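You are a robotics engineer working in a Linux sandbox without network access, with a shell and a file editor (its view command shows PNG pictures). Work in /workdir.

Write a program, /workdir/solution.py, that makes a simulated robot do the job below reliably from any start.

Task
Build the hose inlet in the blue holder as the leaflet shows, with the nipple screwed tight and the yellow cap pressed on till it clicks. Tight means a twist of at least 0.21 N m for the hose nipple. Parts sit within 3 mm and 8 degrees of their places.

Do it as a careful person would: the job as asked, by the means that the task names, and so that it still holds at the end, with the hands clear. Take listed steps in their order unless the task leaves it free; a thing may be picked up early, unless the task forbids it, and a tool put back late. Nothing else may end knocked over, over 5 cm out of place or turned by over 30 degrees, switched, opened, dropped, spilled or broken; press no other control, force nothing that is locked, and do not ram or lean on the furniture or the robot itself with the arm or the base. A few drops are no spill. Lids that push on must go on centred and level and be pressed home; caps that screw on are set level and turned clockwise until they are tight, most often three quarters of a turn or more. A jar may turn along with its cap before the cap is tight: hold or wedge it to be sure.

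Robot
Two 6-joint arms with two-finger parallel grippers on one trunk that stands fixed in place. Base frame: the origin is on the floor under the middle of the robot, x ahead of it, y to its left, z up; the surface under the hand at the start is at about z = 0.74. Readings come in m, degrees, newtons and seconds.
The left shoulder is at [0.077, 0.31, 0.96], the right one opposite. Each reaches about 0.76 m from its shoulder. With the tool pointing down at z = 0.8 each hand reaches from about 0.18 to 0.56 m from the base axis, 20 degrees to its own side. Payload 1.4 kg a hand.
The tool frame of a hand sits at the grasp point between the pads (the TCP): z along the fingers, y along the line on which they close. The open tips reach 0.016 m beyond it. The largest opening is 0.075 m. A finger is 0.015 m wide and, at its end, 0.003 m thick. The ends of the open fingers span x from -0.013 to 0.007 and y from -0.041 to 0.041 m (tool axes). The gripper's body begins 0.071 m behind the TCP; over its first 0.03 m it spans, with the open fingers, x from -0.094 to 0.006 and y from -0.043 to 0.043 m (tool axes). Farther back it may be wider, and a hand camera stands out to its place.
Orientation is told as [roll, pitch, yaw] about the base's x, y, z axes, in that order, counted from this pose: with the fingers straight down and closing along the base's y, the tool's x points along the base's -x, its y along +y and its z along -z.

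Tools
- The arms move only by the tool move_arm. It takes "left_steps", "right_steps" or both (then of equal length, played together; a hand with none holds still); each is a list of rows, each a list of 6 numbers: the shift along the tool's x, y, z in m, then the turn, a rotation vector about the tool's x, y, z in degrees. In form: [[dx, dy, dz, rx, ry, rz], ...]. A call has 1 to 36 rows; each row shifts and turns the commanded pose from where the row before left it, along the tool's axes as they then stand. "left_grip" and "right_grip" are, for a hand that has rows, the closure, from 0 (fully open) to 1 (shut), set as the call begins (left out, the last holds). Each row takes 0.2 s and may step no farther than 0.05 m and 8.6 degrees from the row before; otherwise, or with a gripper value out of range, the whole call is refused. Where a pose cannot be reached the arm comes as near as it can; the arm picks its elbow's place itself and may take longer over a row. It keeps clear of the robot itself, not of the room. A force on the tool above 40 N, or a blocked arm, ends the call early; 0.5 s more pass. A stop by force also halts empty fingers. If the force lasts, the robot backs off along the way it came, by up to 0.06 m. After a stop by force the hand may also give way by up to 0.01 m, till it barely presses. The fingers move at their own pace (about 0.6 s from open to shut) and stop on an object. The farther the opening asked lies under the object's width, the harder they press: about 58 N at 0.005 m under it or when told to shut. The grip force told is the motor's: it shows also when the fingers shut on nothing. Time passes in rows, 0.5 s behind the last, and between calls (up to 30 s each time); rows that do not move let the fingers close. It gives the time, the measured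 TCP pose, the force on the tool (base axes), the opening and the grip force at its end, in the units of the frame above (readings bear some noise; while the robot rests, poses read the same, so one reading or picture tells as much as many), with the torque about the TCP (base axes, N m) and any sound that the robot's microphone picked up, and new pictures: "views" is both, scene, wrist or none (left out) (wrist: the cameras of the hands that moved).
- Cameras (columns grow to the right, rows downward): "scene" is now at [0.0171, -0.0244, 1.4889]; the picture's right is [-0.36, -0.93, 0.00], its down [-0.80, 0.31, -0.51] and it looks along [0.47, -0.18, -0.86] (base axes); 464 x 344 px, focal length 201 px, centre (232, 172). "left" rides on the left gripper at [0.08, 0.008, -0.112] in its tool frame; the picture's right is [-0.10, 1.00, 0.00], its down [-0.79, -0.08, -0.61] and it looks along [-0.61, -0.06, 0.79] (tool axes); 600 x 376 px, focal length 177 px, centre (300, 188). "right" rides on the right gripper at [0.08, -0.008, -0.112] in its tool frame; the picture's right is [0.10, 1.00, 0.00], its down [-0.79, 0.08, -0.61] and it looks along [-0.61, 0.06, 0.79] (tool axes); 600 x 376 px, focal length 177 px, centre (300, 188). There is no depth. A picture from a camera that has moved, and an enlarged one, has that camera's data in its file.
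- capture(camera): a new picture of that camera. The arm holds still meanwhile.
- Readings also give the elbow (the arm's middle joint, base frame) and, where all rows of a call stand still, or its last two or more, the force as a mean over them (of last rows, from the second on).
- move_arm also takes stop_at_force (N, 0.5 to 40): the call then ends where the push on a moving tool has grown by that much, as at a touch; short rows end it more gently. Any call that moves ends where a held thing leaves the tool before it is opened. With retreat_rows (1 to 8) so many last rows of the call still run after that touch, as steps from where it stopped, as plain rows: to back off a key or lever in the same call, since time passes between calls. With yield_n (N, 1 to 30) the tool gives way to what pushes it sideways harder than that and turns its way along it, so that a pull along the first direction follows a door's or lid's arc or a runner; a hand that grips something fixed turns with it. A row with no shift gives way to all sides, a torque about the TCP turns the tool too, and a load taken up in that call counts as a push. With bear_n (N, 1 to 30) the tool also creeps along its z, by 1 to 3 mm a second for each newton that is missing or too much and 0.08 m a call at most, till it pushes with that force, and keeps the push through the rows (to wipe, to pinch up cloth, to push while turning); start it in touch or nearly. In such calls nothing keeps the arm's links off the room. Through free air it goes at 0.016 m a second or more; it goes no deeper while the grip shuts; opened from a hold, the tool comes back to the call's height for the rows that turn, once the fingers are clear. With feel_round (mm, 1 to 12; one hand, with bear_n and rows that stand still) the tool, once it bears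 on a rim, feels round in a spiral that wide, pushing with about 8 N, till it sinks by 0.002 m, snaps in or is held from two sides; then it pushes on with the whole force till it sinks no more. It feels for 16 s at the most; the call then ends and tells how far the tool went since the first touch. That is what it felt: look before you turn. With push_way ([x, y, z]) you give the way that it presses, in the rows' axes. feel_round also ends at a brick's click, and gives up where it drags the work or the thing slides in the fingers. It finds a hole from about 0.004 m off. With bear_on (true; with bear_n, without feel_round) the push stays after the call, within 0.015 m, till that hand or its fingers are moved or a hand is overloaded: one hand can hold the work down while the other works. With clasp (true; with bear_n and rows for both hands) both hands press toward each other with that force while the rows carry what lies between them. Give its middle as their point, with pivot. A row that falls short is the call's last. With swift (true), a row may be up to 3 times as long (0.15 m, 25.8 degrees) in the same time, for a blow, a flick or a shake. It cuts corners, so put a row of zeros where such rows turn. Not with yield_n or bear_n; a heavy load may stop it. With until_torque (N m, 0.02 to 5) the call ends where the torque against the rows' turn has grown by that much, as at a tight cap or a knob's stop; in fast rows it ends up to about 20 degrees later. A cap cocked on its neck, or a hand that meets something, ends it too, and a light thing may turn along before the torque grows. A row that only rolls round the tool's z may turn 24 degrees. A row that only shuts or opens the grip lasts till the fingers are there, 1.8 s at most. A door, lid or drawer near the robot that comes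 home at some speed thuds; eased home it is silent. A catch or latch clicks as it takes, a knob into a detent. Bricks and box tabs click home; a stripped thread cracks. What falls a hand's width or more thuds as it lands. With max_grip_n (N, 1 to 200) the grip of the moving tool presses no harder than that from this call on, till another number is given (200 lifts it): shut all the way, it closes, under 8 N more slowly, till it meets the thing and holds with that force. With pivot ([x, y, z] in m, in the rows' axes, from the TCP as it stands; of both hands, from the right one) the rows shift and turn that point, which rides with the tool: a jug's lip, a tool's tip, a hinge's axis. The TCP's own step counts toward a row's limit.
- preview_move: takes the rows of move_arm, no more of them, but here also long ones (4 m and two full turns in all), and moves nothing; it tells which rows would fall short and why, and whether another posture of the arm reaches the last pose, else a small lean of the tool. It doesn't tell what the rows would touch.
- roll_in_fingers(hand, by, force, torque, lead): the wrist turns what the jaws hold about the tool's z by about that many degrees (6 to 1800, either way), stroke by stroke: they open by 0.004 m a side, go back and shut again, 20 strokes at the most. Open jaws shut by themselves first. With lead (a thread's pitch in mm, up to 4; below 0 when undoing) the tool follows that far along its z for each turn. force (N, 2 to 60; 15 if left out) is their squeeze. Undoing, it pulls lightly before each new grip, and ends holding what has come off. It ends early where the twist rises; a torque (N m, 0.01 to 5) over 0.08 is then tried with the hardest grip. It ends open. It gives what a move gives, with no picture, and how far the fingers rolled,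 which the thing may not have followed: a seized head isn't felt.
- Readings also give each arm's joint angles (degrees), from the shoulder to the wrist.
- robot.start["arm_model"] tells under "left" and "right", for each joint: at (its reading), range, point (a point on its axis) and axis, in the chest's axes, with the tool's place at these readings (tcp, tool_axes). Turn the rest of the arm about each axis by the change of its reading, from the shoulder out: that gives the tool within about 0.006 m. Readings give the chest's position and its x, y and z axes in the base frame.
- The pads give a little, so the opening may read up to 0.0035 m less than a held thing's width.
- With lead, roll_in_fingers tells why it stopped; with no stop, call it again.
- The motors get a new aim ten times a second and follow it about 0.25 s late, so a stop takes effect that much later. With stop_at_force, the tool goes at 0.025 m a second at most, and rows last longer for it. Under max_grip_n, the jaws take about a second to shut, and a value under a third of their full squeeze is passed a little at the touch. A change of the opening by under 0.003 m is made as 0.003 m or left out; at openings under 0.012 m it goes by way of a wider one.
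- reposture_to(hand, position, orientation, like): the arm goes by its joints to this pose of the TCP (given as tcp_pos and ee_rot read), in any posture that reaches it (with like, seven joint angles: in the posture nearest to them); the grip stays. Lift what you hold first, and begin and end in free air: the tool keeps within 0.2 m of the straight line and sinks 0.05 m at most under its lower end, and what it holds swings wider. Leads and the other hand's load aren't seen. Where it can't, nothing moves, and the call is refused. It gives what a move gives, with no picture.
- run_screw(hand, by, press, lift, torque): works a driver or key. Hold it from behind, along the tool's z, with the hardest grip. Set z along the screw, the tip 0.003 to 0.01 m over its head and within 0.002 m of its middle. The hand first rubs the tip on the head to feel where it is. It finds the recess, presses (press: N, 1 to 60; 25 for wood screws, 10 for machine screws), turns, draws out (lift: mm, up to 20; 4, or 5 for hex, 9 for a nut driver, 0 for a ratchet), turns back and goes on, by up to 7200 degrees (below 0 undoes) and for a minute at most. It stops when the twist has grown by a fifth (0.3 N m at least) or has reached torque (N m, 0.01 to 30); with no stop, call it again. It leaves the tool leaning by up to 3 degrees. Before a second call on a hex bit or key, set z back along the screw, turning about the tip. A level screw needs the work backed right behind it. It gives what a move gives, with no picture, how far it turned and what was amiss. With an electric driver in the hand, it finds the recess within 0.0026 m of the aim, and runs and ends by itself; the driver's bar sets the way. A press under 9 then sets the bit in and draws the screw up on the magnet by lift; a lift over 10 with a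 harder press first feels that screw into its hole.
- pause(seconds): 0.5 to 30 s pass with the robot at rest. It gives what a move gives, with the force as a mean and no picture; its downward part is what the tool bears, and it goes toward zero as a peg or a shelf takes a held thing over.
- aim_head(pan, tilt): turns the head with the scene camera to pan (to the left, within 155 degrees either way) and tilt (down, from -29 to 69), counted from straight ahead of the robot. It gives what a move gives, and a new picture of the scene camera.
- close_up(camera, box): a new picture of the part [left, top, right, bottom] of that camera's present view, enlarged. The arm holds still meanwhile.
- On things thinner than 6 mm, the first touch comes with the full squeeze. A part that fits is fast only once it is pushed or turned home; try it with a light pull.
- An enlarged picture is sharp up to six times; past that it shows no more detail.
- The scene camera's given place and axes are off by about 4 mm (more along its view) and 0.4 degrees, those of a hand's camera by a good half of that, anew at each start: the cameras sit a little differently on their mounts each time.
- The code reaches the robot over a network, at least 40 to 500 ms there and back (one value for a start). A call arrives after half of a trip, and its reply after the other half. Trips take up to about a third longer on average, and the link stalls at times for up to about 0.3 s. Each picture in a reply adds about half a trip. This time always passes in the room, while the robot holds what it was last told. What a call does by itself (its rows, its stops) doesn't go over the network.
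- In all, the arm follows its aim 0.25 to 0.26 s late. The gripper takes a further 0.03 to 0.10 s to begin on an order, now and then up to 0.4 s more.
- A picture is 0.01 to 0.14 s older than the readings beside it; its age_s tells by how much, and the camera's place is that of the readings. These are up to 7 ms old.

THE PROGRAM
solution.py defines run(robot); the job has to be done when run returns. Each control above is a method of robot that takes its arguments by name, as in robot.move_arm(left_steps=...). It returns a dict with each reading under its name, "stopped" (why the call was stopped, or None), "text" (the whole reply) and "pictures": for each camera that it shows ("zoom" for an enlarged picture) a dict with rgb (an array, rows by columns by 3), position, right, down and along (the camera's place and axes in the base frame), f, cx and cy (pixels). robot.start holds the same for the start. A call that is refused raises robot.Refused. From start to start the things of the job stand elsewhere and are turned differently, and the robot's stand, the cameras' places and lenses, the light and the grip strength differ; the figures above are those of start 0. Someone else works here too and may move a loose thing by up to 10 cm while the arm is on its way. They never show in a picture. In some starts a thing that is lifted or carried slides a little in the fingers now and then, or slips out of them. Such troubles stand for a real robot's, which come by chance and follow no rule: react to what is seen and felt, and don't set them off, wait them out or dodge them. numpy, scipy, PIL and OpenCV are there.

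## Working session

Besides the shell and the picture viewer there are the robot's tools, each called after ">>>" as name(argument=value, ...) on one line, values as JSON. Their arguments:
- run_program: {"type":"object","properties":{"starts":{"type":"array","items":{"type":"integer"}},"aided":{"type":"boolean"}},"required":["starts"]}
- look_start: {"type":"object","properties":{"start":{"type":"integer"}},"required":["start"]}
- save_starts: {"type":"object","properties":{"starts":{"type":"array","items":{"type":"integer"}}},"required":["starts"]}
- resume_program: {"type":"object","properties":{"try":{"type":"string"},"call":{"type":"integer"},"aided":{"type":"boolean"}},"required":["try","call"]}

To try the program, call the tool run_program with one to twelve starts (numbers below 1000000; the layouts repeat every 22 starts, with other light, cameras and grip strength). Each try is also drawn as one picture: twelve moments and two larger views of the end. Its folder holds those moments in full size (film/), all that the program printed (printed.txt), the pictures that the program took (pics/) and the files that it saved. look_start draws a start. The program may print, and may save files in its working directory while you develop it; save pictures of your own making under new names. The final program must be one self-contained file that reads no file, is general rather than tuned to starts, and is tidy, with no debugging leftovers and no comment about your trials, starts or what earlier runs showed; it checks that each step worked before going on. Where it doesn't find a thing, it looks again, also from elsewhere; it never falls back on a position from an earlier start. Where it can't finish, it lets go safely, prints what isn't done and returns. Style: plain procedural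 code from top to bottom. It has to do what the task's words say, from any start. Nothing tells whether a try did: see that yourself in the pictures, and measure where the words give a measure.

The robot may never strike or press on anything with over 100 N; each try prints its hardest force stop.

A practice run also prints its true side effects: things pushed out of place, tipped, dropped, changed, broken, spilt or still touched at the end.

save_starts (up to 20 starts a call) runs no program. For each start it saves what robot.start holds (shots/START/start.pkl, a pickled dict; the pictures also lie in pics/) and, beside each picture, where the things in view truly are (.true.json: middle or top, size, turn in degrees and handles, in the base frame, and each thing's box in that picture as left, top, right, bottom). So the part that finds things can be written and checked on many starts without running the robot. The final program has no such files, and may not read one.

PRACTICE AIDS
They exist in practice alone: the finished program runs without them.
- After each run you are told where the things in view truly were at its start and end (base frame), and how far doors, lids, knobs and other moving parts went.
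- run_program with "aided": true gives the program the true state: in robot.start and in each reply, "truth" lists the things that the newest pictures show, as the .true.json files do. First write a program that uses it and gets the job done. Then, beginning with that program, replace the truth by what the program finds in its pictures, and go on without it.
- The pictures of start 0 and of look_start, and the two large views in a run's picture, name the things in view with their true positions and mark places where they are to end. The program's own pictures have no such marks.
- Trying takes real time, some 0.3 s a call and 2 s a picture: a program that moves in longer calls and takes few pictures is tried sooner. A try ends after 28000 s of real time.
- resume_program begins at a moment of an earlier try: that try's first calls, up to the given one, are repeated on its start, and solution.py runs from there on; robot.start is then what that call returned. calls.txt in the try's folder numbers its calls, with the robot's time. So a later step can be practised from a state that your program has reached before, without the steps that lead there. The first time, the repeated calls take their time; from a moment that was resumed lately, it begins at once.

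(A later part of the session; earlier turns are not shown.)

```bash
cd /workdir; cat src/55_finding.py src/58_clearance.py src/60_motion.py
```

```text
# ---------------------------------------------------------------- finding things

def on_bench(points):
    return (abs(points[..., 0] - 0.52) < 0.36) & (abs(points[..., 1] + 0.03) < 0.6)


def supports(view, name, uv):
    """The places on which a thing seen at this pixel may rest, the highest first."""
    tops = [('holder', 0.008, 0.055, 0.038), ('board', 0.01, 0.083, 0.028), ('holder', 0.02, 0.012, 0.012),
            ('holder', 0.032, 0.02, 0.02)]
    if name == 'gasket':
        tops.append(('board', 0.02, 0.005, 0.005))
    if 'elbow' in S['built']:
        tops.append(('holder', 0.1 if 'nipple' in S['built'] else 0.059, 0.012, 0.012))
    known = everything()
    places, bench = [], True
    for other, height, length, width in tops:
        if other in known and name != 'board':
            x, y, _ = on_plane(view, uv, TABLE + height + min(middle(name)[2], 0.013))
            inset = ([length, width] - abs(carry(inv(known[other]), [x, y, TABLE])[:2])).min()
            bench &= inset < 0.012
            places = [(x, y, TABLE + height)] + places if inset > -0.002 else places
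    x, y, _ = on_plane(view, uv, TABLE + min(middle(name)[2], 0.013))
    return places[:1 if view['camera'] == 'scene' else 3] + [(x, y, TABLE)] * int(bench)


def stands_level(name, pose):
    return abs(pose[2, :3] if name == 'elbow' else pose[2, 2:3]).max() > 0.999


def doubt_of(name, pose, height=3.0):
    """How far a resting thing may be from its guess; one that is not level may lean on something."""
    lean, more = (0.7, 0) if stands_level(name, pose) else (7, 1)
    return doubt_about(pose, (10, 10, height + more), (lean, lean, 12), shift(*carry(pose, middle(name))))


def find(view, name, leans):
    """Searches the whole picture for a thing at rest in one of these ways. Returns (quality, pose)."""
    size = np.array(view['rgb'].shape[1::-1])
    known = [solid for other, pose in everything().items() if other != name for solid in solids_at(other, pose)
             if other == 'leaflet' or SHAPES[other][0][0] == SHAPES[name][0][0]]
    best = 0.0, None
    for colour, solids, _ in SHAPES[name][:2]:
        covers = known + ([] if view['camera'] == 'scene' else hand_solids(view['camera']))
        if colour == 'grey':
            covers = covers + [solid for other, pose in everything().items() if other != name
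                               for solid in solids_at(other, pose)]
        covers = [solid for solid in covers if carry(inv(view['eye']), solid)[:, 2].min() > 0.02]
        mask = colour_mask(view, colour, covers)
        _, _, boxes, centres = cv2.connectedComponentsWithStats((mask > 0.5).astype(np.uint8))
        span = np.ptp(np.vstack(solids), axis=0)
        guesses = []
        for (_, _, width, height, area), uv in zip(boxes[1:], centres[1:]):
            point = on_plane(view, uv, TABLE + 0.01)
            pixel = carry(inv(view['eye']), point)[2] / view['f']
            if not on_bench(point) or not 0.12 < area * pixel ** 2 / (span[1] * span.max()) < 6:
                continue
            for place in supports(view, name, uv):
                poses = [pose for lean in leans for pose in resting(name, lean, place, yaws_of(name, lean))
                         if not faces_away(view, solids, pose)]
                if poses:
                    guesses += match(view, mask, solids, poses, 0.008 + 0.3 * max(width, height) * pixel)[:8]
        for score, guess in sorted(guesses, key=lambda result: -result[0])[:10]:
            uv = project(view, np.vstack(solids_at(name, guess)))
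            if score > 0.35 and uv.min() > 0 and (uv < size).all():
                hiding = covers_for(view, name, guess)
                reaches = NARROW if np.ptp(uv, axis=0).max() < 80 else MEDIUM
                pose, quality, _ = fit(view, SHAPES[name], guess, doubt_of(name, guess), hiding, reaches)
                best = max(best, (0.6 * quality + 0.4 * score, pose), key=lambda result: result[0])
    return best


def find_fixtures():
    """Turns the head to the bench and finds the leaflet and the holder."""
    for pan, tilt in ((-3, 58), (-20, 50), (15, 50)):
        picture = note(S['robot'].aim_head(pan=pan, tilt=tilt))['pictures']['scene']
        S['lens']['scene'], S['head'] = picture, told_eye(picture)
        view = look('scene', np.array([0.65, -0.05, 0.8]), 0.9)
        mask = colour_mask(view, 'white', [])
        place = 0.68, -0.05, TABLE
        for radius in (0.3, 0.06):
            poses = shift(*place) @ turn(Z, np.arange(-125, -54, 5))
            score, pose = match(view, mask, SHAPES['leaflet'][0][1], poses, radius)[0]
            place = pose[:3, 3]
        doubt = doubt_about(pose, (20, 20, 1), (0.5, 0.5, 5))
        S['things']['leaflet'], quality, _ = fit(view, SHAPES['leaflet'], pose, doubt)
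        trace('leaflet', view, SHAPES['leaflet'], S['things']['leaflet'], (), quality)
        mask = colour_mask(view, 'blue', solids_at('leaflet', S['things']['leaflet']))
        pose = match(view, mask, [NEST], [shift(0.5, -0.05, TABLE) @ turn(Z, -90)], 0.4)[0][1]
        S['state'][SLOT['holder']] = pose[0, 3], pose[1, 3], -90
        if score > 0.3 and sight_holder('scene', rough=True):
            return
    raise Trouble('the holder and the leaflet were not found')


def survey(names, width=0.2):
    """Looks for the things with the head's camera, first where they were last seen, then all over the bench.

    Returns the best guess at each of them as (quality, pose).
    """
    before = {name: S['things'].pop(name) for name in names if name in S['things']}
    last = [carry(pose, middle(name)) for name, pose in before.items()]
    grid = [np.array([x, y, TABLE]) for x in (0.56, 0.38, 0.74, 0.22) for y in (-0.05, 0.19, -0.29, 0.43, -0.53)]
    grid.sort(key=lambda point: norm((point[:2] - [0.47, -0.05]) * [2, 1]))
    best = {name: (0.0, None) for name in names}
    seen = []
    for point in last + grid:
        wanted = [name for name in names if name not in S['things']]
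        if not wanted:
            break
        if any(norm(point - other) < 0.07 for other in seen):
            continue
        seen.append(point)
        view = look('scene', point, width)
        for name in wanted:
            best[name] = max(best[name], find(view, name, LEANS[name]), key=lambda result: result[0])
            if best[name][0] > 0.72:
                S['things'][name] = best[name][1]
                trace(name, view, SHAPES[name], best[name][1], (), best[name][0])
    for name, (quality, pose) in best.items():
        if name not in S['things'] and (name in before or quality > 0.55):
            S['things'][name] = pose if quality > 0.55 else before[name]
    return best


# ---------------------------------------------------------------- keeping clear

FACES = {name: [np.unique(ConvexHull(solid).equations.round(5), axis=0) for solid in solids]
         for name, solids in SOLIDS.items()}


def extent(name):
    return norm(np.vstack(SOLIDS[name]) - middle(name), axis=1).max()


def distance_to(name, pose, points, horizon=0.1):
    """About how far the points are from the thing; no more than the horizon is told."""
    local = carry(inv(pose), points)
    near = norm(local - middle(name), axis=-1) < extent(name) + horizon
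    distance = np.full(near.shape, horizon)
    for faces in FACES[name]:
        distance[near] = np.minimum(distance[near], (local[near] @ faces[:, :3].T + faces[:, 3]).max(1))
    return distance


def finger_balls(gap):
    """Points on both fingers, each with a margin that grows toward the root: rows (x, y, z, radius)."""
    balls = []
    for z in (14.7, 10.7, 4, -4, -12, -23, -36, -51):
        back, front, inner, outer = (np.interp(-z, -FINGER[:, 0], column) for column in FINGER.T[1:])
        for x in np.linspace(back, front, int((front - back) / 11) + 2):
            thickness = np.interp(x, (back, front), (inner + 1.5, outer))
            balls += [(x, side * (500 * gap + y), z, (14.7 - z) / 15) for side in (-1, 1) for y in (inner, thickness)]
    return np.array(balls) / 1000


def hand_balls(gap):
    rack = [(x, y * (500 * gap + 16), -75, 18) for x in (-84, -58, -32, -5) for y in (-1, 0, 1)]
    body = [(-44, 0, z, 38) for z in (-105, -140, -175)] + [(86, 0, -124, 30), (40, 0, -131, 16)]
    return np.vstack([finger_balls(gap), np.array(rack + body) / 1000])


def clearance(hand, poses, gap, skip=(), load=None):
    """For each tool pose: the room between hand or load and the things, and above the bench."""
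    balls = hand_balls(gap)
    if load:
        balls = np.vstack([balls] + [np.r_[solid.mean(0), norm(solid - solid.mean(0), axis=1).max()]
                                     for solid in solids_at(*load)])
    roll = turn(Z, SIDE[hand] * joints_for(hand, poses)[:, 5])
    wrist = carry(poses @ shift(*-WRIST_TO_TCP) @ roll, [[-0.08, 0, 0], [0, 0, -WRIST]])
    points = np.concatenate([carry(poses, balls[:, :3]), wrist], 1)
    radii = np.r_[balls[:, 3], 0.048, 0.055]
    own_base = np.maximum(points[..., 0] - 0.25, points[..., 2] - TABLE - 0.06)
    mast = norm(points[..., :2], axis=-1) - 0.13
    room = np.minimum((np.minimum(own_base, mast) - radii).min(1), 0.04)
    for name, pose in everything().items():
        if name not in skip:
            margin = 0.01 * (name == 'leaflet')
            room = np.minimum(room, (distance_to(name, pose, points) - radii - margin).min(1))
    return room, (points[..., 2] - radii).min(1) - TABLE


# ---------------------------------------------------------------- moving

def rows_through(aim, poses):
    """The rows of move_arm that lead through the poses, rounded as the robot takes them, and where they end."""
    rows = []
    for pose in poses:
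        step = offset(inv(aim) @ pose, np.eye(4))
        move, rotation = step[:3].round(4), np.degrees(step[3:]).round(2)
        rows.append([*move.tolist(), *rotation.tolist()])
        aim = aim @ nudged(np.eye(4), np.r_[move, np.radians(rotation)])
    return rows, aim


def straight(start, end, pace=0.012):
    change = offset(end, start)
    count = int(max(norm(change[:3]) / pace, np.degrees(norm(change[3:])) / 6)) + 1
    return [nudged(start, change * (k + 1) / count) for k in range(count)]


def by_joints(hand, start, end, pace=0.025):
    """Tool poses on the way from one set of joint angles to another."""
    count = 1
    while True:
        poses = tool_pose(hand, np.linspace(start, end, count + 1))
        steps = inv(poses[:-1]) @ poses[1:]
        cosines = (np.trace(steps[:, :3, :3], axis1=1, axis2=2) - 1) / 2
        if norm(steps[:, :3, 3], axis=1).max() < pace and cosines.min() > np.cos(np.radians(7)):
            return list(poses[1:])
        count += 1 + count // 8


def halted(reply):
    return bool(reply['stopped']) or 'out of reach' in reply['text']


def play(hand, poses, **options):
    """Commands the poses (as the motors count them) in turn, and notices if a held part is lost."""
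    while poses:
        rows, aim = rows_through(S['aim'][hand], tool_pose(hand, joints_for(hand, np.array(poses[:36]))))
        try:
            reply = S['robot'].move_arm(**{hand + '_steps': rows}, **options)
        except S['robot'].Refused as refusal:
            raise Trouble(str(refusal))
        S['aim'][hand], poses = aim, poses[36:]
        if halted(note(reply)):
            S['aim'][hand] = S['read'][hand]
            break
    if hand in S['held'] and not holding(hand):
        name, pose = S['held'].pop(hand)
        S['last'][name] = carry(true_tool(hand) @ pose, middle(name))
        raise Slip('the ' + name + ' slipped from the fingers')
    return reply


def holding(hand):
    return -0.006 < S['gap'][hand] - S['width'] < 0.003


def as_read(hand, pose):
    return tool_pose(hand, read_joints(hand, pose))


def travel(hand, goal):
    """Takes the hand through the air to the goal, by a detour where things are in the way."""
    for _ in range(3):
        start = true_tool(hand)
        best = -np.inf, None
        for up, back in ((0, 0), (0.03, 0), (0.06, 0.02), (0.03, 0.07), (0.1, 0.06), (0.06, 0.14), (0.15, 0.15)):
            stops = [shift(*(up * Z + back * carry(turn(Z, heading(pose[:3, 3] - shoulder(hand))), -X))) @ pose
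                     for pose in (start, goal)]
            stops = np.array([start] + stops * bool(up) + [goal])
            joints = np.clip(read_joints(hand, stops), LOWEST + 1, HIGHEST - 1)
            path = np.array([pose for a, b in zip(joints, joints[1:]) for pose in by_joints(hand, a, b)])
            truly = arm_shift(hand) @ tool_pose(hand, joints_for(hand, path) + joint_error(hand))
            room = np.minimum(*clearance(hand, np.r_[[start], truly], S['gap'][hand], load=S['held'].get(hand)))
            spare = room.min() - min(0.018, room[0] - 0.002, room[-1] - 0.002)
            best = max(best, (spare, list(path)), key=lambda result: result[0])
            if spare >= 0:
                break
        if best[0] < -0.014:
            raise Trouble('there is no free way for the ' + hand + ' hand')
        reply = play(hand, straight(S['aim'][hand], best[1][0], 0.03) + best[1][1:])
        if not reply['stopped'] and norm(offset(goal, true_tool(hand))[:3]) < 0.02:
            return
    raise Trouble('the ' + hand + ' hand does not get where it should')


def is_at(hand, goal, across, along):
    """Whether the tool is at the goal, within these tolerances sideways and in height."""
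    miss = offset(goal, true_tool(hand))
    return norm(miss[:2]) < across and abs(miss[2]) < along and norm(miss[3:]) < max(0.02, 20 * across)


def settle(hand, goal, across, along, tries=20):
    """Works the tool onto the goal against the joints' friction; tells whether it got there."""
    first_lead = offset(S['aim'][hand], S['read'][hand])[:3]
    for _ in range(tries):
        if is_at(hand, goal, across, along):
            return True
        miss = offset(goal, true_tool(hand))
        if is_at(hand, goal, 0.001, 0.002) or norm(miss[3:]) < 0.02 and is_at(hand, goal, 0.002, 0.003):
            # The last bit is made with the wrist, whose joints stick least.
            aside = miss[:3] * [0.5, 0.5, 0]
            change = np.r_[aside + Z * 0.5 * miss[2] * (abs(miss[2]) > 0.7 * along), np.cross(aside, Z) / 0.2]
        else:
            change = miss * max(0.6, 1 - 0.0015 / norm(miss[:3]))
        reply = play(hand, straight(S['aim'][hand], nudged(S['aim'][hand], change), 0.005))
        if halted(reply) or norm(offset(S['aim'][hand], S['read'][hand])[:3] - first_lead) > 0.012:
            break
    return is_at(hand, goal, across, along)


def rise(hand, height):
    """Lifts the tool straight up, as far as it reaches."""
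    while leeway(hand, shift(z=height) @ true_tool(hand)) < 1 and height > 0.015:
        height -= 0.005
    start = true_tool(hand)
    settle(hand, shift(z=min(height, 0.008)) @ start, 0.003, 0.003, 2)
    settle(hand, shift(z=height) @ start, 0.004, 0.004, 1)


def set_gap(hand, gap, force=200):
    closure = float(np.clip(1 - gap / 0.075, 0, 1))
    return play(hand, [S['aim'][hand]], **{hand + '_grip': closure}, max_grip_n=force)


def parking(hand):
    return hand_pose((0.2, 0.55 * SIDE[hand], 0.97), 45 * SIDE[hand])


def park(but=None):
    for hand in SIDE:
        if hand != but and norm(offset(parking(hand), true_tool(hand))[:3]) > 0.05:
            travel(hand, parking(hand))


def viewpoint(hand, point, yaw, tilt, back, out=0.0):
    """A free tool pose that looks at the point, as near to the wanted one as the arm can reach."""
    azimuth = heading(point - shoulder(hand))
    poses = np.array([hand_pose(point, azimuth + yaw * (1 - more / 60), tilt + more) @ shift(out, 0, -back - farther)
                      for farther in (0, 0.03, 0.07) for more in range(0, 45, 5)])
    usable = (leeway(hand, poses) > 4) & (np.minimum(*clearance(hand, poses, S['gap'][hand])) > 0.015)
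    return poses[usable][0] if usable.any() else None


def overlook(point, elevation, distance, bearing=0):
    """Brings a hand's camera to look at the point from about that elevation and bearing.

    Returns the hand, or None if neither can do so.
    """
    hands = sorted(SIDE, key=lambda hand: norm(point - shoulder(hand)) + 0.2 * norm(point - true_tool(hand)[:3, 3]))
    for lower, farther in ((0, 0), (0, 0.04), (8, 0.02), (16, 0.04), (24, 0.08)):
        for hand in hands:
            azimuth = heading(point - shoulder(hand))
            mount = true_mount(hand)
            poses = np.array([turn(Z, azimuth) @ turn(Y, -pitch) @ turn(X, lean) @ DOWN @ turn(Z, roll)
                              for pitch in range(-10, 51, 10) for lean in (-25, 0, 25) for roll in range(-90, 91, 30)])
            sight = carry(turn(Z, azimuth + bearing) @ turn(Y, elevation - lower), -X) * (distance + farther)
            poses[:, :3, 3] = point + sight - poses[:, :3, :3] @ mount[:3, 3]
            seen = carry(inv(poses @ mount), [point])[:, 0]
            slant = seen[:, :2] / np.maximum(seen[:, 2:], 1e-3)
            poses = poses[(abs(slant[:, 0]) < 0.9) & (abs(slant[:, 1] + 0.3) < 0.42) & (leeway(hand, poses) > 5)]
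            if len(poses):
                room, height = clearance(hand, poses, S['gap'][hand])
                poses = poses[(room > 0.02) & (height > 0.06)]
            if len(poses):
                park(but=hand)
                travel(hand, poses[norm(joints_for(hand, poses) - S['joints'][hand], axis=1).argmin()])
                return hand
    return None


def calibrate(hand):
    """Looks at the holder from several postures, which tells the errors of the arm's joints."""
    sightings, fingers = 0, False
    for yaw, tilt, back, out in ((0, 15, 0.1, 0.06), (75, 20, 0.08, 0.04), (30, 35, 0.07, 0),
                                 (-75, 20, 0.08, 0.04), (-20, 0, 0.08, 0.09)):
        goal = viewpoint(hand, carry(holder_pose(), [0, 0, 0.02]), yaw, tilt, back, out)
        if goal is not None:
            travel(hand, goal)
            fingers = fingers or sight_fingers(hand)
            sightings += sight_holder(hand, rough=sightings < 2)
    park()
    if sightings < 3 or not fingers:
        raise Trouble('the ' + hand + ' arm could not be calibrated')
```

```bash
cd /workdir; cat src/70_planning.py src/75_handling.py
```

```text
# ---------------------------------------------------------------- choosing grips
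# A grip is the tool's pose in the part's frame. A station is a pose of the part, given as all the
# poses that amount to the same. Where no grip suits both ends, the part is set down on the way.

SPINS = np.arange(0, 360, 15)
HOVER = 0.045
# Where a part may be taken: (height on its axis, width there, whether that is a thin rim, turns about the axis).
HOLDS = {'elbow': [(36, 25, False, SPINS), (12, 26, False, (0, 180))],
         'strainer': [(13.2, 18, True, [0]), (4, 12.4, False, [0])],
         'gasket': [(1.2, 18, True, [0])],
         'nipple': [(32, 12.7, False, [0]), (40, 12.7, False, [0]), (16, 30, False, [0]), (3, 19.2, False, [0])],
         'cap': [(14, 19, False, [0])]}
SLANTS = np.r_[-180:-60:15, -60:60:5, 60:180:15]
OPENING = 0.013
# The middle of the pads, and the edge of the finger tips that presses, in the tool's frame.
PAD, TIP = (-0.0015, 0, 0.01), (0.004, 0, 0.016)
# A flat part is pinched with the finger tips on what it lies on.
SCRAPE = {'gasket': 0.003}


def grip_pose(height, thin, slant, spin=0):
    pad = (0.0009 + 0.0027 * np.tanh(wrapped(slant, 180) / 12), 0, 0.0132) if thin else PAD
    return hand_pose((0, 0, height / 1000), spin, slant) @ shift(*-np.array(pad))


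def grips_for(name):
    """All grips in which the fingers touch the part only where they should: (pose, width, rank)."""
    grips = []
    for rank, (height, width, thin, spins) in enumerate(HOLDS[name]):
        points = np.vstack([finger_balls(width / 1000 + more)[:, :3] for more in (0.003, OPENING)])
        for pose in (grip_pose(height, thin, slant, spin) for slant in SLANTS for spin in spins):
            if distance_to(name, np.eye(4), carry(pose, points)).min() > 0.001:
                grips.append((pose, width / 1000, rank))
    return grips


def alike(name, pose):
    """The poses that a round part cannot be told from, one of them with its y axis level."""
    if name == 'elbow':
        return pose[None]
    level = 0 if stands_level(name, pose) else heading(pose[2])
    return pose @ turn(Z, level + SPINS)


def backed(tool, distance):
    """The tool drawn off a part: upward, but not along the line on which the fingers close."""
    way = Z - tool[..., 2:3, 1] * tool[..., :3, 1]
    moved = tool.copy()
    moved[..., :3, 3] += distance * way / norm(way, axis=-1, keepdims=True)
    return moved


def grip_costs(hand, name, station, grips, skip, hover=HOVER):
    """For each grip: how awkward it is at this station, and the best tool pose for it."""
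    tools = station[:, None] @ np.array([grip[0] for grip in grips])
    widths = np.broadcast_to([grip[1] for grip in grips], tools.shape[:2])
    cost = np.full(tools.shape[:2], np.inf)
    usable = (abs(tools[..., 2, 1]) < 0.65) & (tools[..., 2, 2] < -0.5)
    usable[usable] = leeway(hand, tools[usable]) > 4
    usable[usable] = np.minimum(leeway(hand, shift(z=hover) @ tools[usable]),
                                leeway(hand, backed(tools[usable], hover))) > 2
    for width in np.unique(widths[usable]):
        chosen = usable & (widths == width)
        poses = tools[chosen]
        room, height = clearance(hand, shift(z=SCRAPE.get(name, 0)) @ poses, width + OPENING, skip)
        for above in (0.02, hover):
            room = np.minimum(room, clearance(hand, backed(poses, above), width + OPENING, skip)[0])
        tilt = np.degrees(np.arccos(np.clip(-poses[:, 2, 2], -1, 1)))
        awkward = ((tilt / 40) ** 2 + 6 * poses[:, 2, 1] ** 2
                   + 4 * np.exp(-room / 0.004) + 3 * np.exp(-leeway(hand, poses) / 7))
        for other, pose in S['failed']:
            awkward += 3 * (other == hand) * (norm((poses - pose)[:, :3] * [1, 1, 1, 20], axis=(1, 2)) < 0.5)
        cost[chosen] = np.where((room > 0.001) & (height > 0), awkward, np.inf)
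    best = cost.argmin(0), np.arange(len(grips))
    return cost[best] + [0.2 * grip[2] ** 2 for grip in grips], tools[best]


def free_spots(name):
    """Clear places on the bench where a part can be set down: for either hand, and for both."""
    grid = np.array([(x, y, TABLE) for x in np.arange(0.32, 0.49, 0.02) for y in np.arange(-0.4, 0.41, 0.02)])
    room = np.min([distance_to(other, pose, grid + 0.005 * Z) for other, pose in everything().items()
                   if other != name], 0)
    return [grid[np.argmin(norm(grid[:, :2] - (0.37, y), axis=1) - 5 * np.minimum(room, 0.085))]
            for y in (-0.18, 0, 0.18)]


def seat_cost(name, grip):
    """Parts go in best from a hand that is nearly upright, and must be held by their upper end."""
    pose, _, rank = grip
    slant = np.degrees(np.arctan2(-pose[2, 0], -pose[2, 2]))
    if rank > (name == 'nipple') or abs(slant - 8) > (35 if HOLDS[name][0][2] else 45):
        return np.inf
    return ((slant - 10) / 22) ** 2


def plan(name, seat, begun=None):
    """The next move toward the seat (None: toward any free spot); of a begun move, the grip is kept.

    A move tells the hand, the grip, the tool's pose at the part and the station that the part goes to.
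    """
    grips = grips_for(name)
    if begun:
        grip = inv(S['held'][begun['hand']][1])
        grips.append((grip if name == 'elbow' else turn(Z, 90 - heading(grip[:3, 1])) @ grip,
                      begun['width'], begun['rank']))
    now = begun['tool'] @ inv(begun['grip']) if begun else S['things'][name]
    stations = [alike(name, now)] + ([] if seat is None else [alike(name, seat)])
    for spot in free_spots(name):
        for lean in LEANS[name] if now[2, 2] < 0.9 else LEANS[name][:1]:
            if lean[2, 2] > -0.5:
                yaws = SPINS[::2] if name == 'elbow' or lean[2, 2] < 0.9 else SPINS[:1]
                stations += [alike(name, pose) for pose in resting(name, lean, spot, yaws)]
    costs, tools = [], []
    for index, station in enumerate(stations):
        seated = index == 1 and seat is not None
        skip = [name] + list(S['built']) * seated
        results = [grip_costs(hand, name, station, grips, skip, HOVER - 0.01 * seated) for hand in SIDE]
        costs.append(np.concatenate([result[0] for result in results]))
        tools.append(np.concatenate([result[1] for result in results]))
        if begun and index == 0:
            costs[0] = np.array([0 if hand == begun['hand'] and grip is grips[-1] else np.inf
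                                 for hand in SIDE for grip in grips])
        if seated:
            costs[1] += [seat_cost(name, grip) for grip in grips] * 2
            if (costs[0] + costs[1]).min() < 3:
                break
    costs = np.array(costs)
    to_go = np.zeros(len(costs)) if seat is None else np.where(np.arange(len(costs)) == 1, 0, np.inf)
    to_go[0] = np.inf
    for _ in range(3):
        onward = (costs + to_go[:, None]).min(0)
        to_go[1:] = np.minimum(to_go, 3 + (costs + onward).min(1))[1:]
    total = costs[0] + costs + to_go[:, None]
    if np.isinf(total.min()):
        raise Trouble('there is no way to take the ' + name)
    station, choice = np.unravel_index(total.argmin(), total.shape)
    grip, width, rank = grips[choice % len(grips)]
    trace_plan(name, total.min(), len(costs), station, grip, rank, tools[0][choice], tools[station][choice])
    return {'hand': list(SIDE)[choice // len(grips)], 'grip': grip, 'width': width, 'rank': rank,
            'tool': now @ grip if begun else tools[0][choice], 'target': tools[station][choice] @ inv(grip),
            'seated': bool(station == 1 and seat is not None)}


def feasible(hand, name, tool, skip):
    """Whether the hand can still get to this pose and away from it."""
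    room, height = clearance(hand, shift(z=SCRAPE.get(name, 0)) @ tool[None], S['width'] + OPENING, skip)
    return min(leeway(hand, tool), leeway(hand, backed(tool, 0.02))) > 2 and min(room[0], height[0]) > -0.001


# ---------------------------------------------------------------- taking and setting down

GRIP_FORCE = {'elbow': 30, 'strainer': 10, 'gasket': 8, 'nipple': 40, 'cap': 12}


def about(point, rotation):
    return shift(*point) @ rotation @ shift(*-np.asarray(point))


def tips(gap):
    """The corners of the finger tips in the tool's frame."""
    return np.array([(x, side * gap / 2, z) for side in (-1, 1)
                     for x, z in ((0.006, 0.016), (-0.004, 0.016), (-0.01, 0.012))])


def best_fit(view, shape, guesses, radius, doubt, covers, level=True):
    """Fits the shape's outline from the guesses; with a radius, from where they best suit its colours.

    Returns (quality, pose).
    """
    starts = guesses[:1] if radius else guesses
    for colour, solids, _ in shape[:2] if radius else []:
        starts = starts + [pose for _, pose in match(view, colour_mask(view, colour, covers), solids,
                                                     guesses, radius, level)[:4]]
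    fits = [fit(view, shape, start, doubt(start), covers, reaches)[1::-1]
            for start in starts for reaches in (NARROW, MEDIUM, WIDE[1:])]
    return max(fits, key=lambda result: result[0])


def levelled(name, pose):
    """The pose without the slight lean that a fit leaves in a standing part."""
    if abs(pose[2, 2]) < 0.999:
        return pose
    lean = np.cross(pose[:3, 2], Z) * np.sign(pose[2, 2])
    return about(carry(pose, middle(name)), nudged(np.eye(4), np.r_[0, 0, 0, lean])) @ pose


def forget(name):
    S['last'][name] = carry(S['things'].pop(name), middle(name))


def locate(hand, name, radius=0.0):
    """Measures a resting part's pose with the hand's camera; if it is not about where it was, it is forgotten."""
    guess = S['things'][name]
    point = carry(guess, middle(name))
    view = look(hand, point, 2.4 * extent(name) + 2 * radius + 0.01)
    covers = covers_for(view, name, guess)
    guesses = [guess]
    if radius and (name == 'elbow' or not stands_level(name, guess)):
        across = np.cross(guess[:3, 2], Z)
        pitches = (0, -12, 12, -24, 24) if name != 'elbow' and norm(across) > 0.5 else (0,)
        guesses = [about(point, turn(Z, yaw) @ turn(across / max(norm(across), 0.5), pitch)) @ guess @ turn(Z, roll)
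                   for yaw in (0, -12, 12) for pitch in pitches for roll in (0, 20, 40)[:3 if name == 'nipple' else 1]]
    quality, pose = best_fit(view, SHAPES[name], guesses, radius, lambda start: doubt_of(name, start, 1.0), covers)
    trace(name, view, SHAPES[name], pose, covers, quality, offset(pose, guess))
    if quality > 0.62:
        S['things'][name] = levelled(name, pose)
    else:
        forget(name)
    return quality > 0.62


def find_closely(hand, name, point, width):
    """Searches a picture from the hand for the part, however it rests. Returns (quality, pose)."""
    view = look(hand, point, width)
    best = find(view, name, LEANS[name])
    if best[0] < 0.85:
        other = find(view, name, tumbled(name))
        best = other if other[0] > best[0] + 0.04 else best
    trace('sought ' + name, view, SHAPES[name], np.eye(4) if best[1] is None else best[1], (), best[0])
    return best


def search(name):
    """Looks for a loose part with the head's camera, then with the hands' from several sides."""
    park()
    survey(['board'], 0.55)
    guess = survey([other for other in ORDER if other not in S['built']])[name][1]
    S['things'].pop(name, None)
    likely = [] if guess is None else [carry(guess, middle(name))]
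    likely += [np.r_[S['last'][name][:2], TABLE + 0.01]] if name in S['last'] else []
    likely += [carry(pose, 0.02 * Z) for other, pose in everything().items() if other in ('holder', 'board')]
    grid = [np.array([x, y, TABLE]) for y in (0.1, -0.1, 0.3, -0.3, 0.5, -0.5) for x in (0.33, 0.5, 0.65)]
    tours = [(point, bearing) for bearing in (0, 75, -75) for point in likely] + [(point, 0) for point in grid]
    best = 0.0, None
    for count, (point, bearing) in enumerate(tours):
        hand = overlook(point, 65, 0.2, bearing)
        if hand:
            quality, pose = find_closely(hand, name, point, 0.2)
            if quality > 0.5:
                closer = find_closely(hand, name, carry(pose, middle(name)), 2.4 * extent(name) + 0.03)
                best = max(best, closer, key=lambda result: result[0])
        if best[0] > (0.72 if count < 2 * len(likely) else 0.62):
            S['things'][name] = levelled(name, best[1])
            return
    raise Impasse('the ' + name + ' was not found')


def sight_held(hand):
    """Measures how the part sits in the fingers; tells whether it was seen."""
    name, held = S['held'][hand]
    tool = true_tool(hand)
    guess, pads = tool @ held, tool @ shift(0, 0, 0.011)
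    view = look(hand, carry(guess, middle(name)), 2.4 * extent(name) + 0.02)
    covers = covers_for(view, name, guess)

    def doubt(start, scale):
        slide = doubt_about(start, (2 * scale, 0.3, scale), (0.5, 5 * scale, 1), pads)
        return slide + doubt_about(start, 0, (0, 0, 3 + 3 * scale), start)

    quality, pose = best_fit(view, SHAPES[name], [guess], 0, lambda start: doubt(start, 0.3), covers)
    if quality < 0.85:
        spins = (0, -15, 15, -30, 30) if name in ('elbow', 'nipple') else (0,)
        guesses = [pads @ turn(Y, swing) @ inv(pads) @ guess @ turn(Z, spin)
                   for swing in (0, -10, 10, -20, 20, -32, 32, -45, 45) for spin in spins]
        moved = best_fit(view, SHAPES[name], guesses, 0.01, lambda start: doubt(start, 1.5), covers, level=False)
        quality, pose = moved if moved[0] > quality + 0.1 else (quality, pose)
    trace('held ' + name, view, SHAPES[name], pose, covers, quality, offset(inv(pads) @ pose, inv(pads) @ guess))
    if quality > 0.5:
        S['held'][hand] = name, inv(tool) @ pose
    return quality > 0.5


def nearest(name, pose, grip, tool):
    """The tool pose for this grip on the part that is most like the given one."""
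    spin = 0
    if name != 'elbow':
        wanted = inv(pose) @ tool @ inv(grip)
        spin = np.degrees(np.arctan2(wanted[1, 0] - wanted[0, 1], wanted[0, 0] + wanted[1, 1]))
    return pose @ turn(Z, spin) @ grip


def pick(name, move):
    """Takes the part as planned and lifts it; returns False if it lies otherwise than the plan assumed."""
    hand, grip, planned = move['hand'], move['grip'], move['tool']
    S['width'], S['trying'] = move['width'], (hand, planned)
    park(but=hand)
    if norm(offset(backed(planned, HOVER), true_tool(hand))) > 0.01:
        travel(hand, backed(planned, HOVER))
    set_gap(hand, S['width'] + OPENING)
    if not locate(hand, name, 0.02):
        return False
    tool = nearest(name, S['things'][name], grip, planned)
    change = offset(tool, planned)
    if norm(change[:3]) > 0.009 or norm(change[3:]) > np.radians(10) or not feasible(hand, name, tool, [name]):
        return False
    settle(hand, backed(tool, 0.016), 0.002, 0.002)
    if not locate(hand, name):
        raise Trouble('the ' + name + ' is not where it was')
    tool = nearest(name, S['things'][name], grip, tool)
    corners = carry(tool, tips(S['width']))
    room = min([corners[:, 2].min() - TABLE] + [distance_to(other, pose, corners).min()
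                                                for other, pose in everything().items() if other != name])
    if not settle(hand, shift(z=max(-room, 0)) @ tool, 0.0007, 0.0007) and not is_at(hand, tool, 0.003, 0.003):
        raise Trouble('the hand does not get to the ' + name)
    if room < 0 and name in SCRAPE:
        play(hand, straight(S['aim'][hand], shift(z=-SCRAPE[name]) @ S['aim'][hand], 0.002))
    trace_state('at grip', hand, tool)
    set_gap(hand, 0, GRIP_FORCE[name])
    trace_state('gripped', hand, tool)
    held = inv(true_tool(hand)) @ S['things'][name]
    held[1, 3] -= carry(held, [0, 0, HOLDS[name][move['rank']][0] / 1000])[1]
    forget(name)
    if not holding(hand):
        raise Trouble('the fingers missed the ' + name)
    S['held'][hand] = name, held
    rise(hand, HOVER)
    if not sight_held(hand):
        raise Trouble('the ' + name + ' sits badly in the fingers')
    return True


def let_go(hand, lift=HOVER - 0.01):
    """Opens the fingers and draws the hand off."""
    if hand in S['held']:
        name, pose = S['held'].pop(hand)
        S['last'][name] = carry(true_tool(hand) @ pose, middle(name))
    set_gap(hand, max(S['gap'][hand], S['width']) + OPENING)
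    settle(hand, backed(true_tool(hand), 0.015), 0.003, 0.003, 2)
    rise(hand, lift)


def tool_for(move, target):
    """The tool pose that puts the held part at the target, with its turn about its own axis as planned."""
    name, held = S['held'][move['hand']]
    return nearest(name, target, inv(held), move['target'] @ move['grip'])


def set_down(name, move):
    """Lowers the part onto the bench and leaves it there."""
    hand = move['hand']
    held = S['held'][hand][1]
    tool = tool_for(move, move['target'])
    lowest = carry(tool, np.vstack(solids_at(name, held) + [tips(S['width'])]))[:, 2].min()
    tool = shift(z=TABLE - lowest) @ tool
    settle(hand, shift(z=0.005) @ tool, 0.002, 0.002)
    settle(hand, shift(z=-0.002) @ tool, 0.002, 0.001, 3)
    trace_state('down', hand, tool)
    let_go(hand)
    S['things'][name] = tool @ held
    locate(hand, name, 0.02)


def convey(name, move, seat):
    """Carries the held part to above its station, or to another if it has slid too far. Returns the move."""
    hand = move['hand']
    S['trying'] = hand, move['target'] @ move['grip']
    for attempt in range(3):
        tool = tool_for(move, move['target'])
        if not feasible(hand, name, tool if move['seated'] else shift(z=0.004) @ tool,
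                        list(S['built']) * move['seated']):
            move = plan(name, seat, move)
        elif attempt:
            break
        travel(hand, shift(z=0.032) @ tool_for(move, move['target']))
        sight_held(hand)
    return move
```

```bash
cd /workdir; cat src/80_assembly.py
```

```text
# ---------------------------------------------------------------- the inlet in its holder

ORDER = ['elbow', 'strainer', 'gasket', 'nipple', 'cap']
POCKET_FLOOR, SOCKET_HEIGHT, NIPPLE_LENGTH = 0.02, 0.042, 0.052
# How far below its entry the foot of each part is when the fingers let go, and when it has come to rest.
CARRIED_DEPTH = {'elbow': 0.012, 'strainer': 0.008, 'gasket': -0.004, 'nipple': 0.003, 'cap': 0.015}
RESTING_DEPTH = {'elbow': 0.012, 'strainer': 0.0252, 'gasket': 0.0115, 'nipple': 0.003, 'cap': 0.0162}


def floor():
    """The middle of the pocket's floor: the foot of the upright inlet."""
    return holder_pose() @ shift(z=POCKET_FLOOR)


def built(name):
    return holder_pose() @ S['built'][name]


def entry(name):
    """The middle of the opening that the part goes into, or of the barb's end that it goes over."""
    if name == 'elbow':
        return holder_pose() @ shift(z=NEST[:, 2].max())
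    if name == 'cap':
        return shift(*carry(built('nipple'), NIPPLE_LENGTH * Z))
    return shift(*carry(built('elbow'), SOCKET_HEIGHT * Z))


def depth_of(name):
    below, top = ('nipple', NIPPLE_LENGTH) if name == 'cap' else ('elbow', SOCKET_HEIGHT)
    return top - (inv(S['built'][below]) @ S['built'][name])[2, 3]


def sight_inlet(hand, without=None):
    """Measures how the elbow, with what is on it, sits in the pocket, where it has play and can be left leaning."""
    seat, last = floor(), built('elbow')
    names = [name for name in ('elbow', 'nipple', 'cap') if name in S['built'] and name != without]
    solids = [solid for name in names for solid in solids_at(name, inv(last) @ built(name))]
    height = np.vstack(solids)[:, 2].max()
    view = look(hand, carry(seat, height / 2 * Z), height + 0.04)
    shape, covers = [('yellow', solids, [])], covers_for(view, 'elbow', seat, names)
    upright = shift(*last[:2, 3], seat[2, 3]) @ turn(Z, heading(last[:3, 0]))
    quality, pose = best_fit(view, shape, [upright, seat], 0,
                             lambda start: doubt_about(start, (0.8, 0.8, 0.1), (0.15, 0.15, 2)), covers)
    leaning = [last] + [seat @ shift(z=0.001) @ turn(axis, 4) for axis in (X, Y, -X, -Y)]
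    other = best_fit(view, shape, leaning, 0, lambda start: doubt_about(start, (0.6, 0.6, 0.4), 2.5), covers)
    quality, pose = other if other[0] > quality + 0.12 else (quality, pose)
    trace('inlet', view, shape, pose, covers, quality, offset(inv(seat) @ pose, np.eye(4)))
    if quality > 0.55:
        S['built'] = {name: inv(holder_pose()) @ pose @ inv(last) @ built(name) for name in S['built']}
    return quality > 0.55


def leans():
    error = offset(built('elbow'), floor())
    return norm(error[3:5]) > np.radians(1.6) or error[2] > 0.0012 or norm(error[:2]) > 0.002


def sight_fitted(hand, name):
    """Measures the depth and turn of the nipple or the cap; tells whether it stands straight on the inlet."""
    last = built(name)
    view = look(hand, carry(last, middle(name)), 2 * extent(name) + 0.02)
    covers = covers_for(view, name, last)
    guesses = [last @ turn(Z, yaw) for yaw in yaws_of(name, np.eye(4), 10)]
    quality, pose = best_fit(view, SHAPES[name], guesses, 0,
                             lambda start: doubt_about(start, (0.6, 0.6, 1.5), (1.5, 1.5, 8)), covers)
    seen = inv(built('elbow')) @ pose
    trace('fitted ' + name, view, SHAPES[name], pose, covers, quality, offset(seen, np.eye(4)))
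    straight = quality > 0.65 and angle_between(seen[:3, 2], Z) < 6 and norm(seen[:2, 3]) < 0.0035
    if straight:
        S['built'][name] = S['built']['elbow'] @ shift(z=seen[2, 3]) @ turn(Z, heading(seen[:3, 0]))
    return straight


def sight_socket(hand, name):
    """Tells whether the strainer or the gasket is 'seated' in the socket, lies 'askew' there or is 'absent'."""
    mouth = built('elbow') @ shift(z=SOCKET_HEIGHT)
    view = look(hand, mouth[:3, 3], 0.04)

    def disc(radius, depth):
        return paint(view['rgb'].shape[:2], [project(view, carry(mouth, turned((radius, -depth))))]) > 0

    depth = 1000 * RESTING_DEPTH['gasket'] - 2.4 * (name == 'gasket')
    window = disc(8.8, 1)
    ring = disc(8, depth) & ~disc(6.4, depth) & window
    outside = disc(3.8, depth) & window
    if name == 'gasket':
        shows = tone('red', view['rgb']) > 0.25
        outside &= disc(3.8, depth + 2.4)
        outside |= disc(11, 0) & ~disc(10.2, depth) & ~disc(10.2, depth + 2.4)
    else:
        bright = view['rgb'].max(2)
        shows = (tone('yellow', view['rgb']) < 0.3) & (bright > 0.35 * np.percentile(bright[disc(11, 0)], 80))
    trace_socket(name, view, shows, ring, outside)
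    if shows[ring].mean() > 0.85 and shows[outside].mean() < 0.05:
        return 'seated'
    return 'askew' if shows[disc(11, 0)].mean() > 0.12 else 'absent'


def inlet_grip(height, pad, gap, spins, sweep=0):
    """Chooses how to reach the upright inlet with the pad at this height on its axis.

    Returns the hand, the tool's pose in the floor's frame and how far, up to sweep, it can then turn clockwise.
    """
    turns = np.arange(0, sweep + 1, 10)
    best = -np.inf, None
    for hand in SIDE:
        for slant in range(0, 50, 5):
            grips = turn(Z, spins[:, None] - turns) @ hand_pose(height * Z, 0, slant) @ shift(*-np.array(pad))
            tools = floor() @ grips
            spare = leeway(hand, tools)
            usable = spare > 3
            usable[:, 0] &= leeway(hand, shift(z=0.035) @ tools[:, 0]) > 2
            if usable.any():
                usable[usable] = clearance(hand, tools[usable], gap, list(S['built']))[0] > 0.006
            usable = np.cumprod(usable, 1) > 0
            reach = 10 * usable.sum(1) - 10
            score = (reach - 2 * abs(slant - 8) + np.where(usable, spare, 15).min(1).clip(0, 15)
                     - 30 * norm(tools[:, 0, :3, 3] - true_tool(hand)[:3, 3], axis=1) - 1000 * (reach < 0))
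            index = score.argmax()
            best = max(best, (score[index], hand, grips[index, 0], reach[index]), key=lambda result: result[0])
    if best[3] < min(sweep, 30):
        raise Trouble('no hand can get round the inlet')
    trace_note('inlet_grip', best[1], 'tilt', angle_between(best[2][:3, 2], -Z), 'sweep', best[3])
    return best[1:]


def approach(hand, grip, gap):
    """Takes the opened hand to above a grip on the inlet, and measures anew where that is."""
    park(but=hand)
    travel(hand, shift(z=0.035) @ floor() @ grip)
    set_gap(hand, gap)
    if not sight_holder(hand):
        raise Trouble('the holder is not to be seen')
    sight_inlet(hand)


def as_it_leans(grip):
    elbow = built('elbow')
    return elbow @ turn(Z, -heading(S['built']['elbow'][:3, 0])) @ grip


def relax(hand):
    """Takes back what the command lies beyond the tool, so that nothing springs when the fingers open."""
    play(hand, straight(S['aim'][hand], S['read'][hand], 0.004))


def straighten():
    """Takes hold of the leaning inlet by its topmost part and sets it upright."""
    name = [name for name in ('elbow', 'nipple', 'cap') if name in S['built']][-1]
    height, width = HOLDS[name][0][:2]
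    S['width'] = width / 1000
    height = (inv(S['built']['elbow']) @ S['built'][name])[2, 3] + height / 1000
    hand, grip, _ = inlet_grip(height, PAD, S['width'] + OPENING, SPINS)
    approach(hand, grip, S['width'] + OPENING)
    settle(hand, shift(z=0.02) @ as_it_leans(grip), 0.002, 0.002)
    settle(hand, as_it_leans(grip), 0.001, 0.001)
    set_gap(hand, 0, GRIP_FORCE[name])
    settle(hand, floor() @ grip, 0.0005, 0.001, 8)
    let_go(hand)
    S['built'] = {other: shift(z=POCKET_FLOOR) @ inv(S['built']['elbow']) @ pose for other, pose in S['built'].items()}


def jog(name):
    """Presses lightly with the shut finger tips on a part that lies askew in the socket."""
    S['width'] = 0
    hand, grip, _ = inlet_grip(SOCKET_HEIGHT, TIP, 0, SPINS)
    approach(hand, grip, 0)
    settle(hand, shift(z=0.008) @ as_it_leans(grip), 0.0007, 0.002)
    for depth in (-0.003, 0.001, 0.004):
        settle(hand, shift(z=-depth) @ as_it_leans(grip), 0.001, 0.001, 2)
    rise(hand, HOVER)


def in_place(name):
    """Looks whether the part is in its seat, and puts right a leaning inlet or a part that lies askew."""
    hidden = name in ('strainer', 'gasket')
    if name not in S['built']:
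        base = floor() if name == 'elbow' else built('elbow')
        height = entry(name)[2, 3] - RESTING_DEPTH[name] - base[2, 3]
        S['built'][name] = inv(holder_pose()) @ base @ shift(z=height)
    doubts = 0
    for bearing in (0, 45, -45, 0, 45, -45, 0, 45):
        hand = overlook(entry(name)[:3, 3], 72 if hidden else 45, 0.17, bearing)
        if not (hand and sight_holder(hand)):
            continue
        found = sight_inlet(hand, without=None if name == 'elbow' else name)
        state = 'absent'
        if found and hidden:
            state = sight_socket(hand, name)
        elif found and (name == 'elbow' or sight_fitted(hand, name)):
            state = 'seated' if name == 'elbow' or depth_of(name) > 0.5 * RESTING_DEPTH[name] else 'absent'
        trace_note(name, state, 'leans', leans())
        if state == 'seated' and not leans():
            return True
        if state == 'seated':
            straighten()
        elif state == 'askew':
            jog(name)
        elif doubts:
            break
        doubts += state == 'absent'
    del S['built'][name]
    return False


# ---------------------------------------------------------------- putting the parts in

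def sight_all(name, hand):
    """Measures the holder, the held part and the inlet from where the hand is."""
    if not (sight_holder(hand) and sight_held(hand)):
        raise Trouble('the ' + name + ' cannot be seen against the holder')
    if S['built']:
        sight_inlet(hand)


def line_up(name, move, height, across, along):
    """Holds the part at that height over its entry, correcting and looking in turn.

    Returns the tool's pose that has the part's foot at the entry.
    """
    hand = move['hand']
    tool = tool_for(move, entry(name))
    for attempt in range(6):
        if min(leeway(hand, shift(z=height) @ tool), leeway(hand, tool)) < 0.5:
            raise Trouble('the ' + name + ' cannot be held over its place')
        settle(hand, shift(z=height) @ tool, 0.8 * across, 0.8 * along)
        sight_all(name, hand)
        tool = tool_for(move, entry(name))
        trace_state(f'line_up {height:.4f}', hand, shift(z=height) @ tool)
        if is_at(hand, shift(z=height) @ tool, across * (1 + attempt / 5), along * (1 + attempt / 5)):
            return tool
    raise Trouble('the ' + name + ' cannot be lined up')


def put_in(name, move):
    """Lowers the held part into its place and lets go. Thin parts fall the last bit: the fingers do not fit in."""
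    hand = move['hand']
    sight_all(name, hand)
    tips_below = -carry(inv(S['held'][hand][1]), tips(S['width']))[:, 2].min()
    line_up(name, move, max(tips_below, 0) + 0.009, 0.002, 0.003)
    if name in ('strainer', 'gasket'):
        tips_below = -carry(inv(S['held'][hand][1]), tips(S['width']))[:, 2].min()
        line_up(name, move, tips_below + 0.003, 0.00055, 0.0014)
        return let_go(hand)
    for _ in range(3):
        tool = line_up(name, move, 0.003, 0.0009, 0.0016)
        for depth in np.arange(CARRIED_DEPTH[name] + 0.002, 0, -0.004)[::-1]:
            settle(hand, shift(z=-depth) @ tool, 0.001, 0.0012, 3)
            reached = tool[2, 3] - true_tool(hand)[2, 3]
            trace_state(f'depth {depth:.3f}', hand, tool)
            if reached < depth - 0.0035:
                break
        if reached > 0.6 * CARRIED_DEPTH[name]:
            return let_go(hand)
        settle(hand, shift(z=0.006) @ tool, 0.002, 0.002, 4)
    raise Trouble('the ' + name + ' does not go in')


def recover(trouble):
    """After a setback: sets down what is still held, and frees the hand that was at work."""
    print('Trying again:', trouble)
    if S['trying'] and not isinstance(trouble, Slip):
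        S['failed'].append(S['trying'])
    S['trying'] = None
    for hand in SIDE:
        if norm(offset(parking(hand), true_tool(hand))[:3]) > 0.05:
            try:
                relax(hand)
                if hand in S['held']:
                    name = S['held'][hand][0]
                    rise(hand, 0.03)
                    set_down(name, convey(name, plan(name, None, S['move']), None))
            except Trouble as further:
                print('Letting go:', further)
            if hand in S['held'] or np.min(clearance(hand, true_tool(hand)[None], S['gap'][hand])) < 0.012:
                let_go(hand)


def shift_once(name, seat):
    """Moves a loose part one station on: into its seat, or to a free spot on the way there."""
    if name not in S['things']:
        search(name)
    try:
        S['move'] = plan(name, seat)
    except Trouble:
        forget(name)
        raise
    if pick(name, S['move']):
        move = convey(name, S['move'], seat)
        (put_in if move['seated'] else set_down)(name, move)


def make_room():
    """Moves parts away that stand so close to the nest that the inlet would hide or block them."""
    for name in ORDER[1:]:
        for _ in range(6):
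            try:
                if name not in S['things']:
                    search(name)
                if norm((carry(S['things'][name], middle(name)) - floor()[:3, 3])[:2]) > 0.034 + extent(name):
                    break
                shift_once(name, None)
            except Trouble as trouble:
                recover(trouble)


def install(name):
    """Brings the part to its seat and checks that it is there, trying again after each setback."""
    S['failed'] = []
    for _ in range(16):
        try:
            near = name in S['last'] and norm((S['last'][name] - floor()[:3, 3])[:2]) < 0.04
            if near and name not in S['things'] and in_place(name):
                return
            shift_once(name, entry(name) @ shift(z=-CARRIED_DEPTH[name]))
        except Trouble as trouble:
            S['built'].pop(name, None)
            recover(trouble)
    raise Trouble('the ' + name + ' could not be put in')
```

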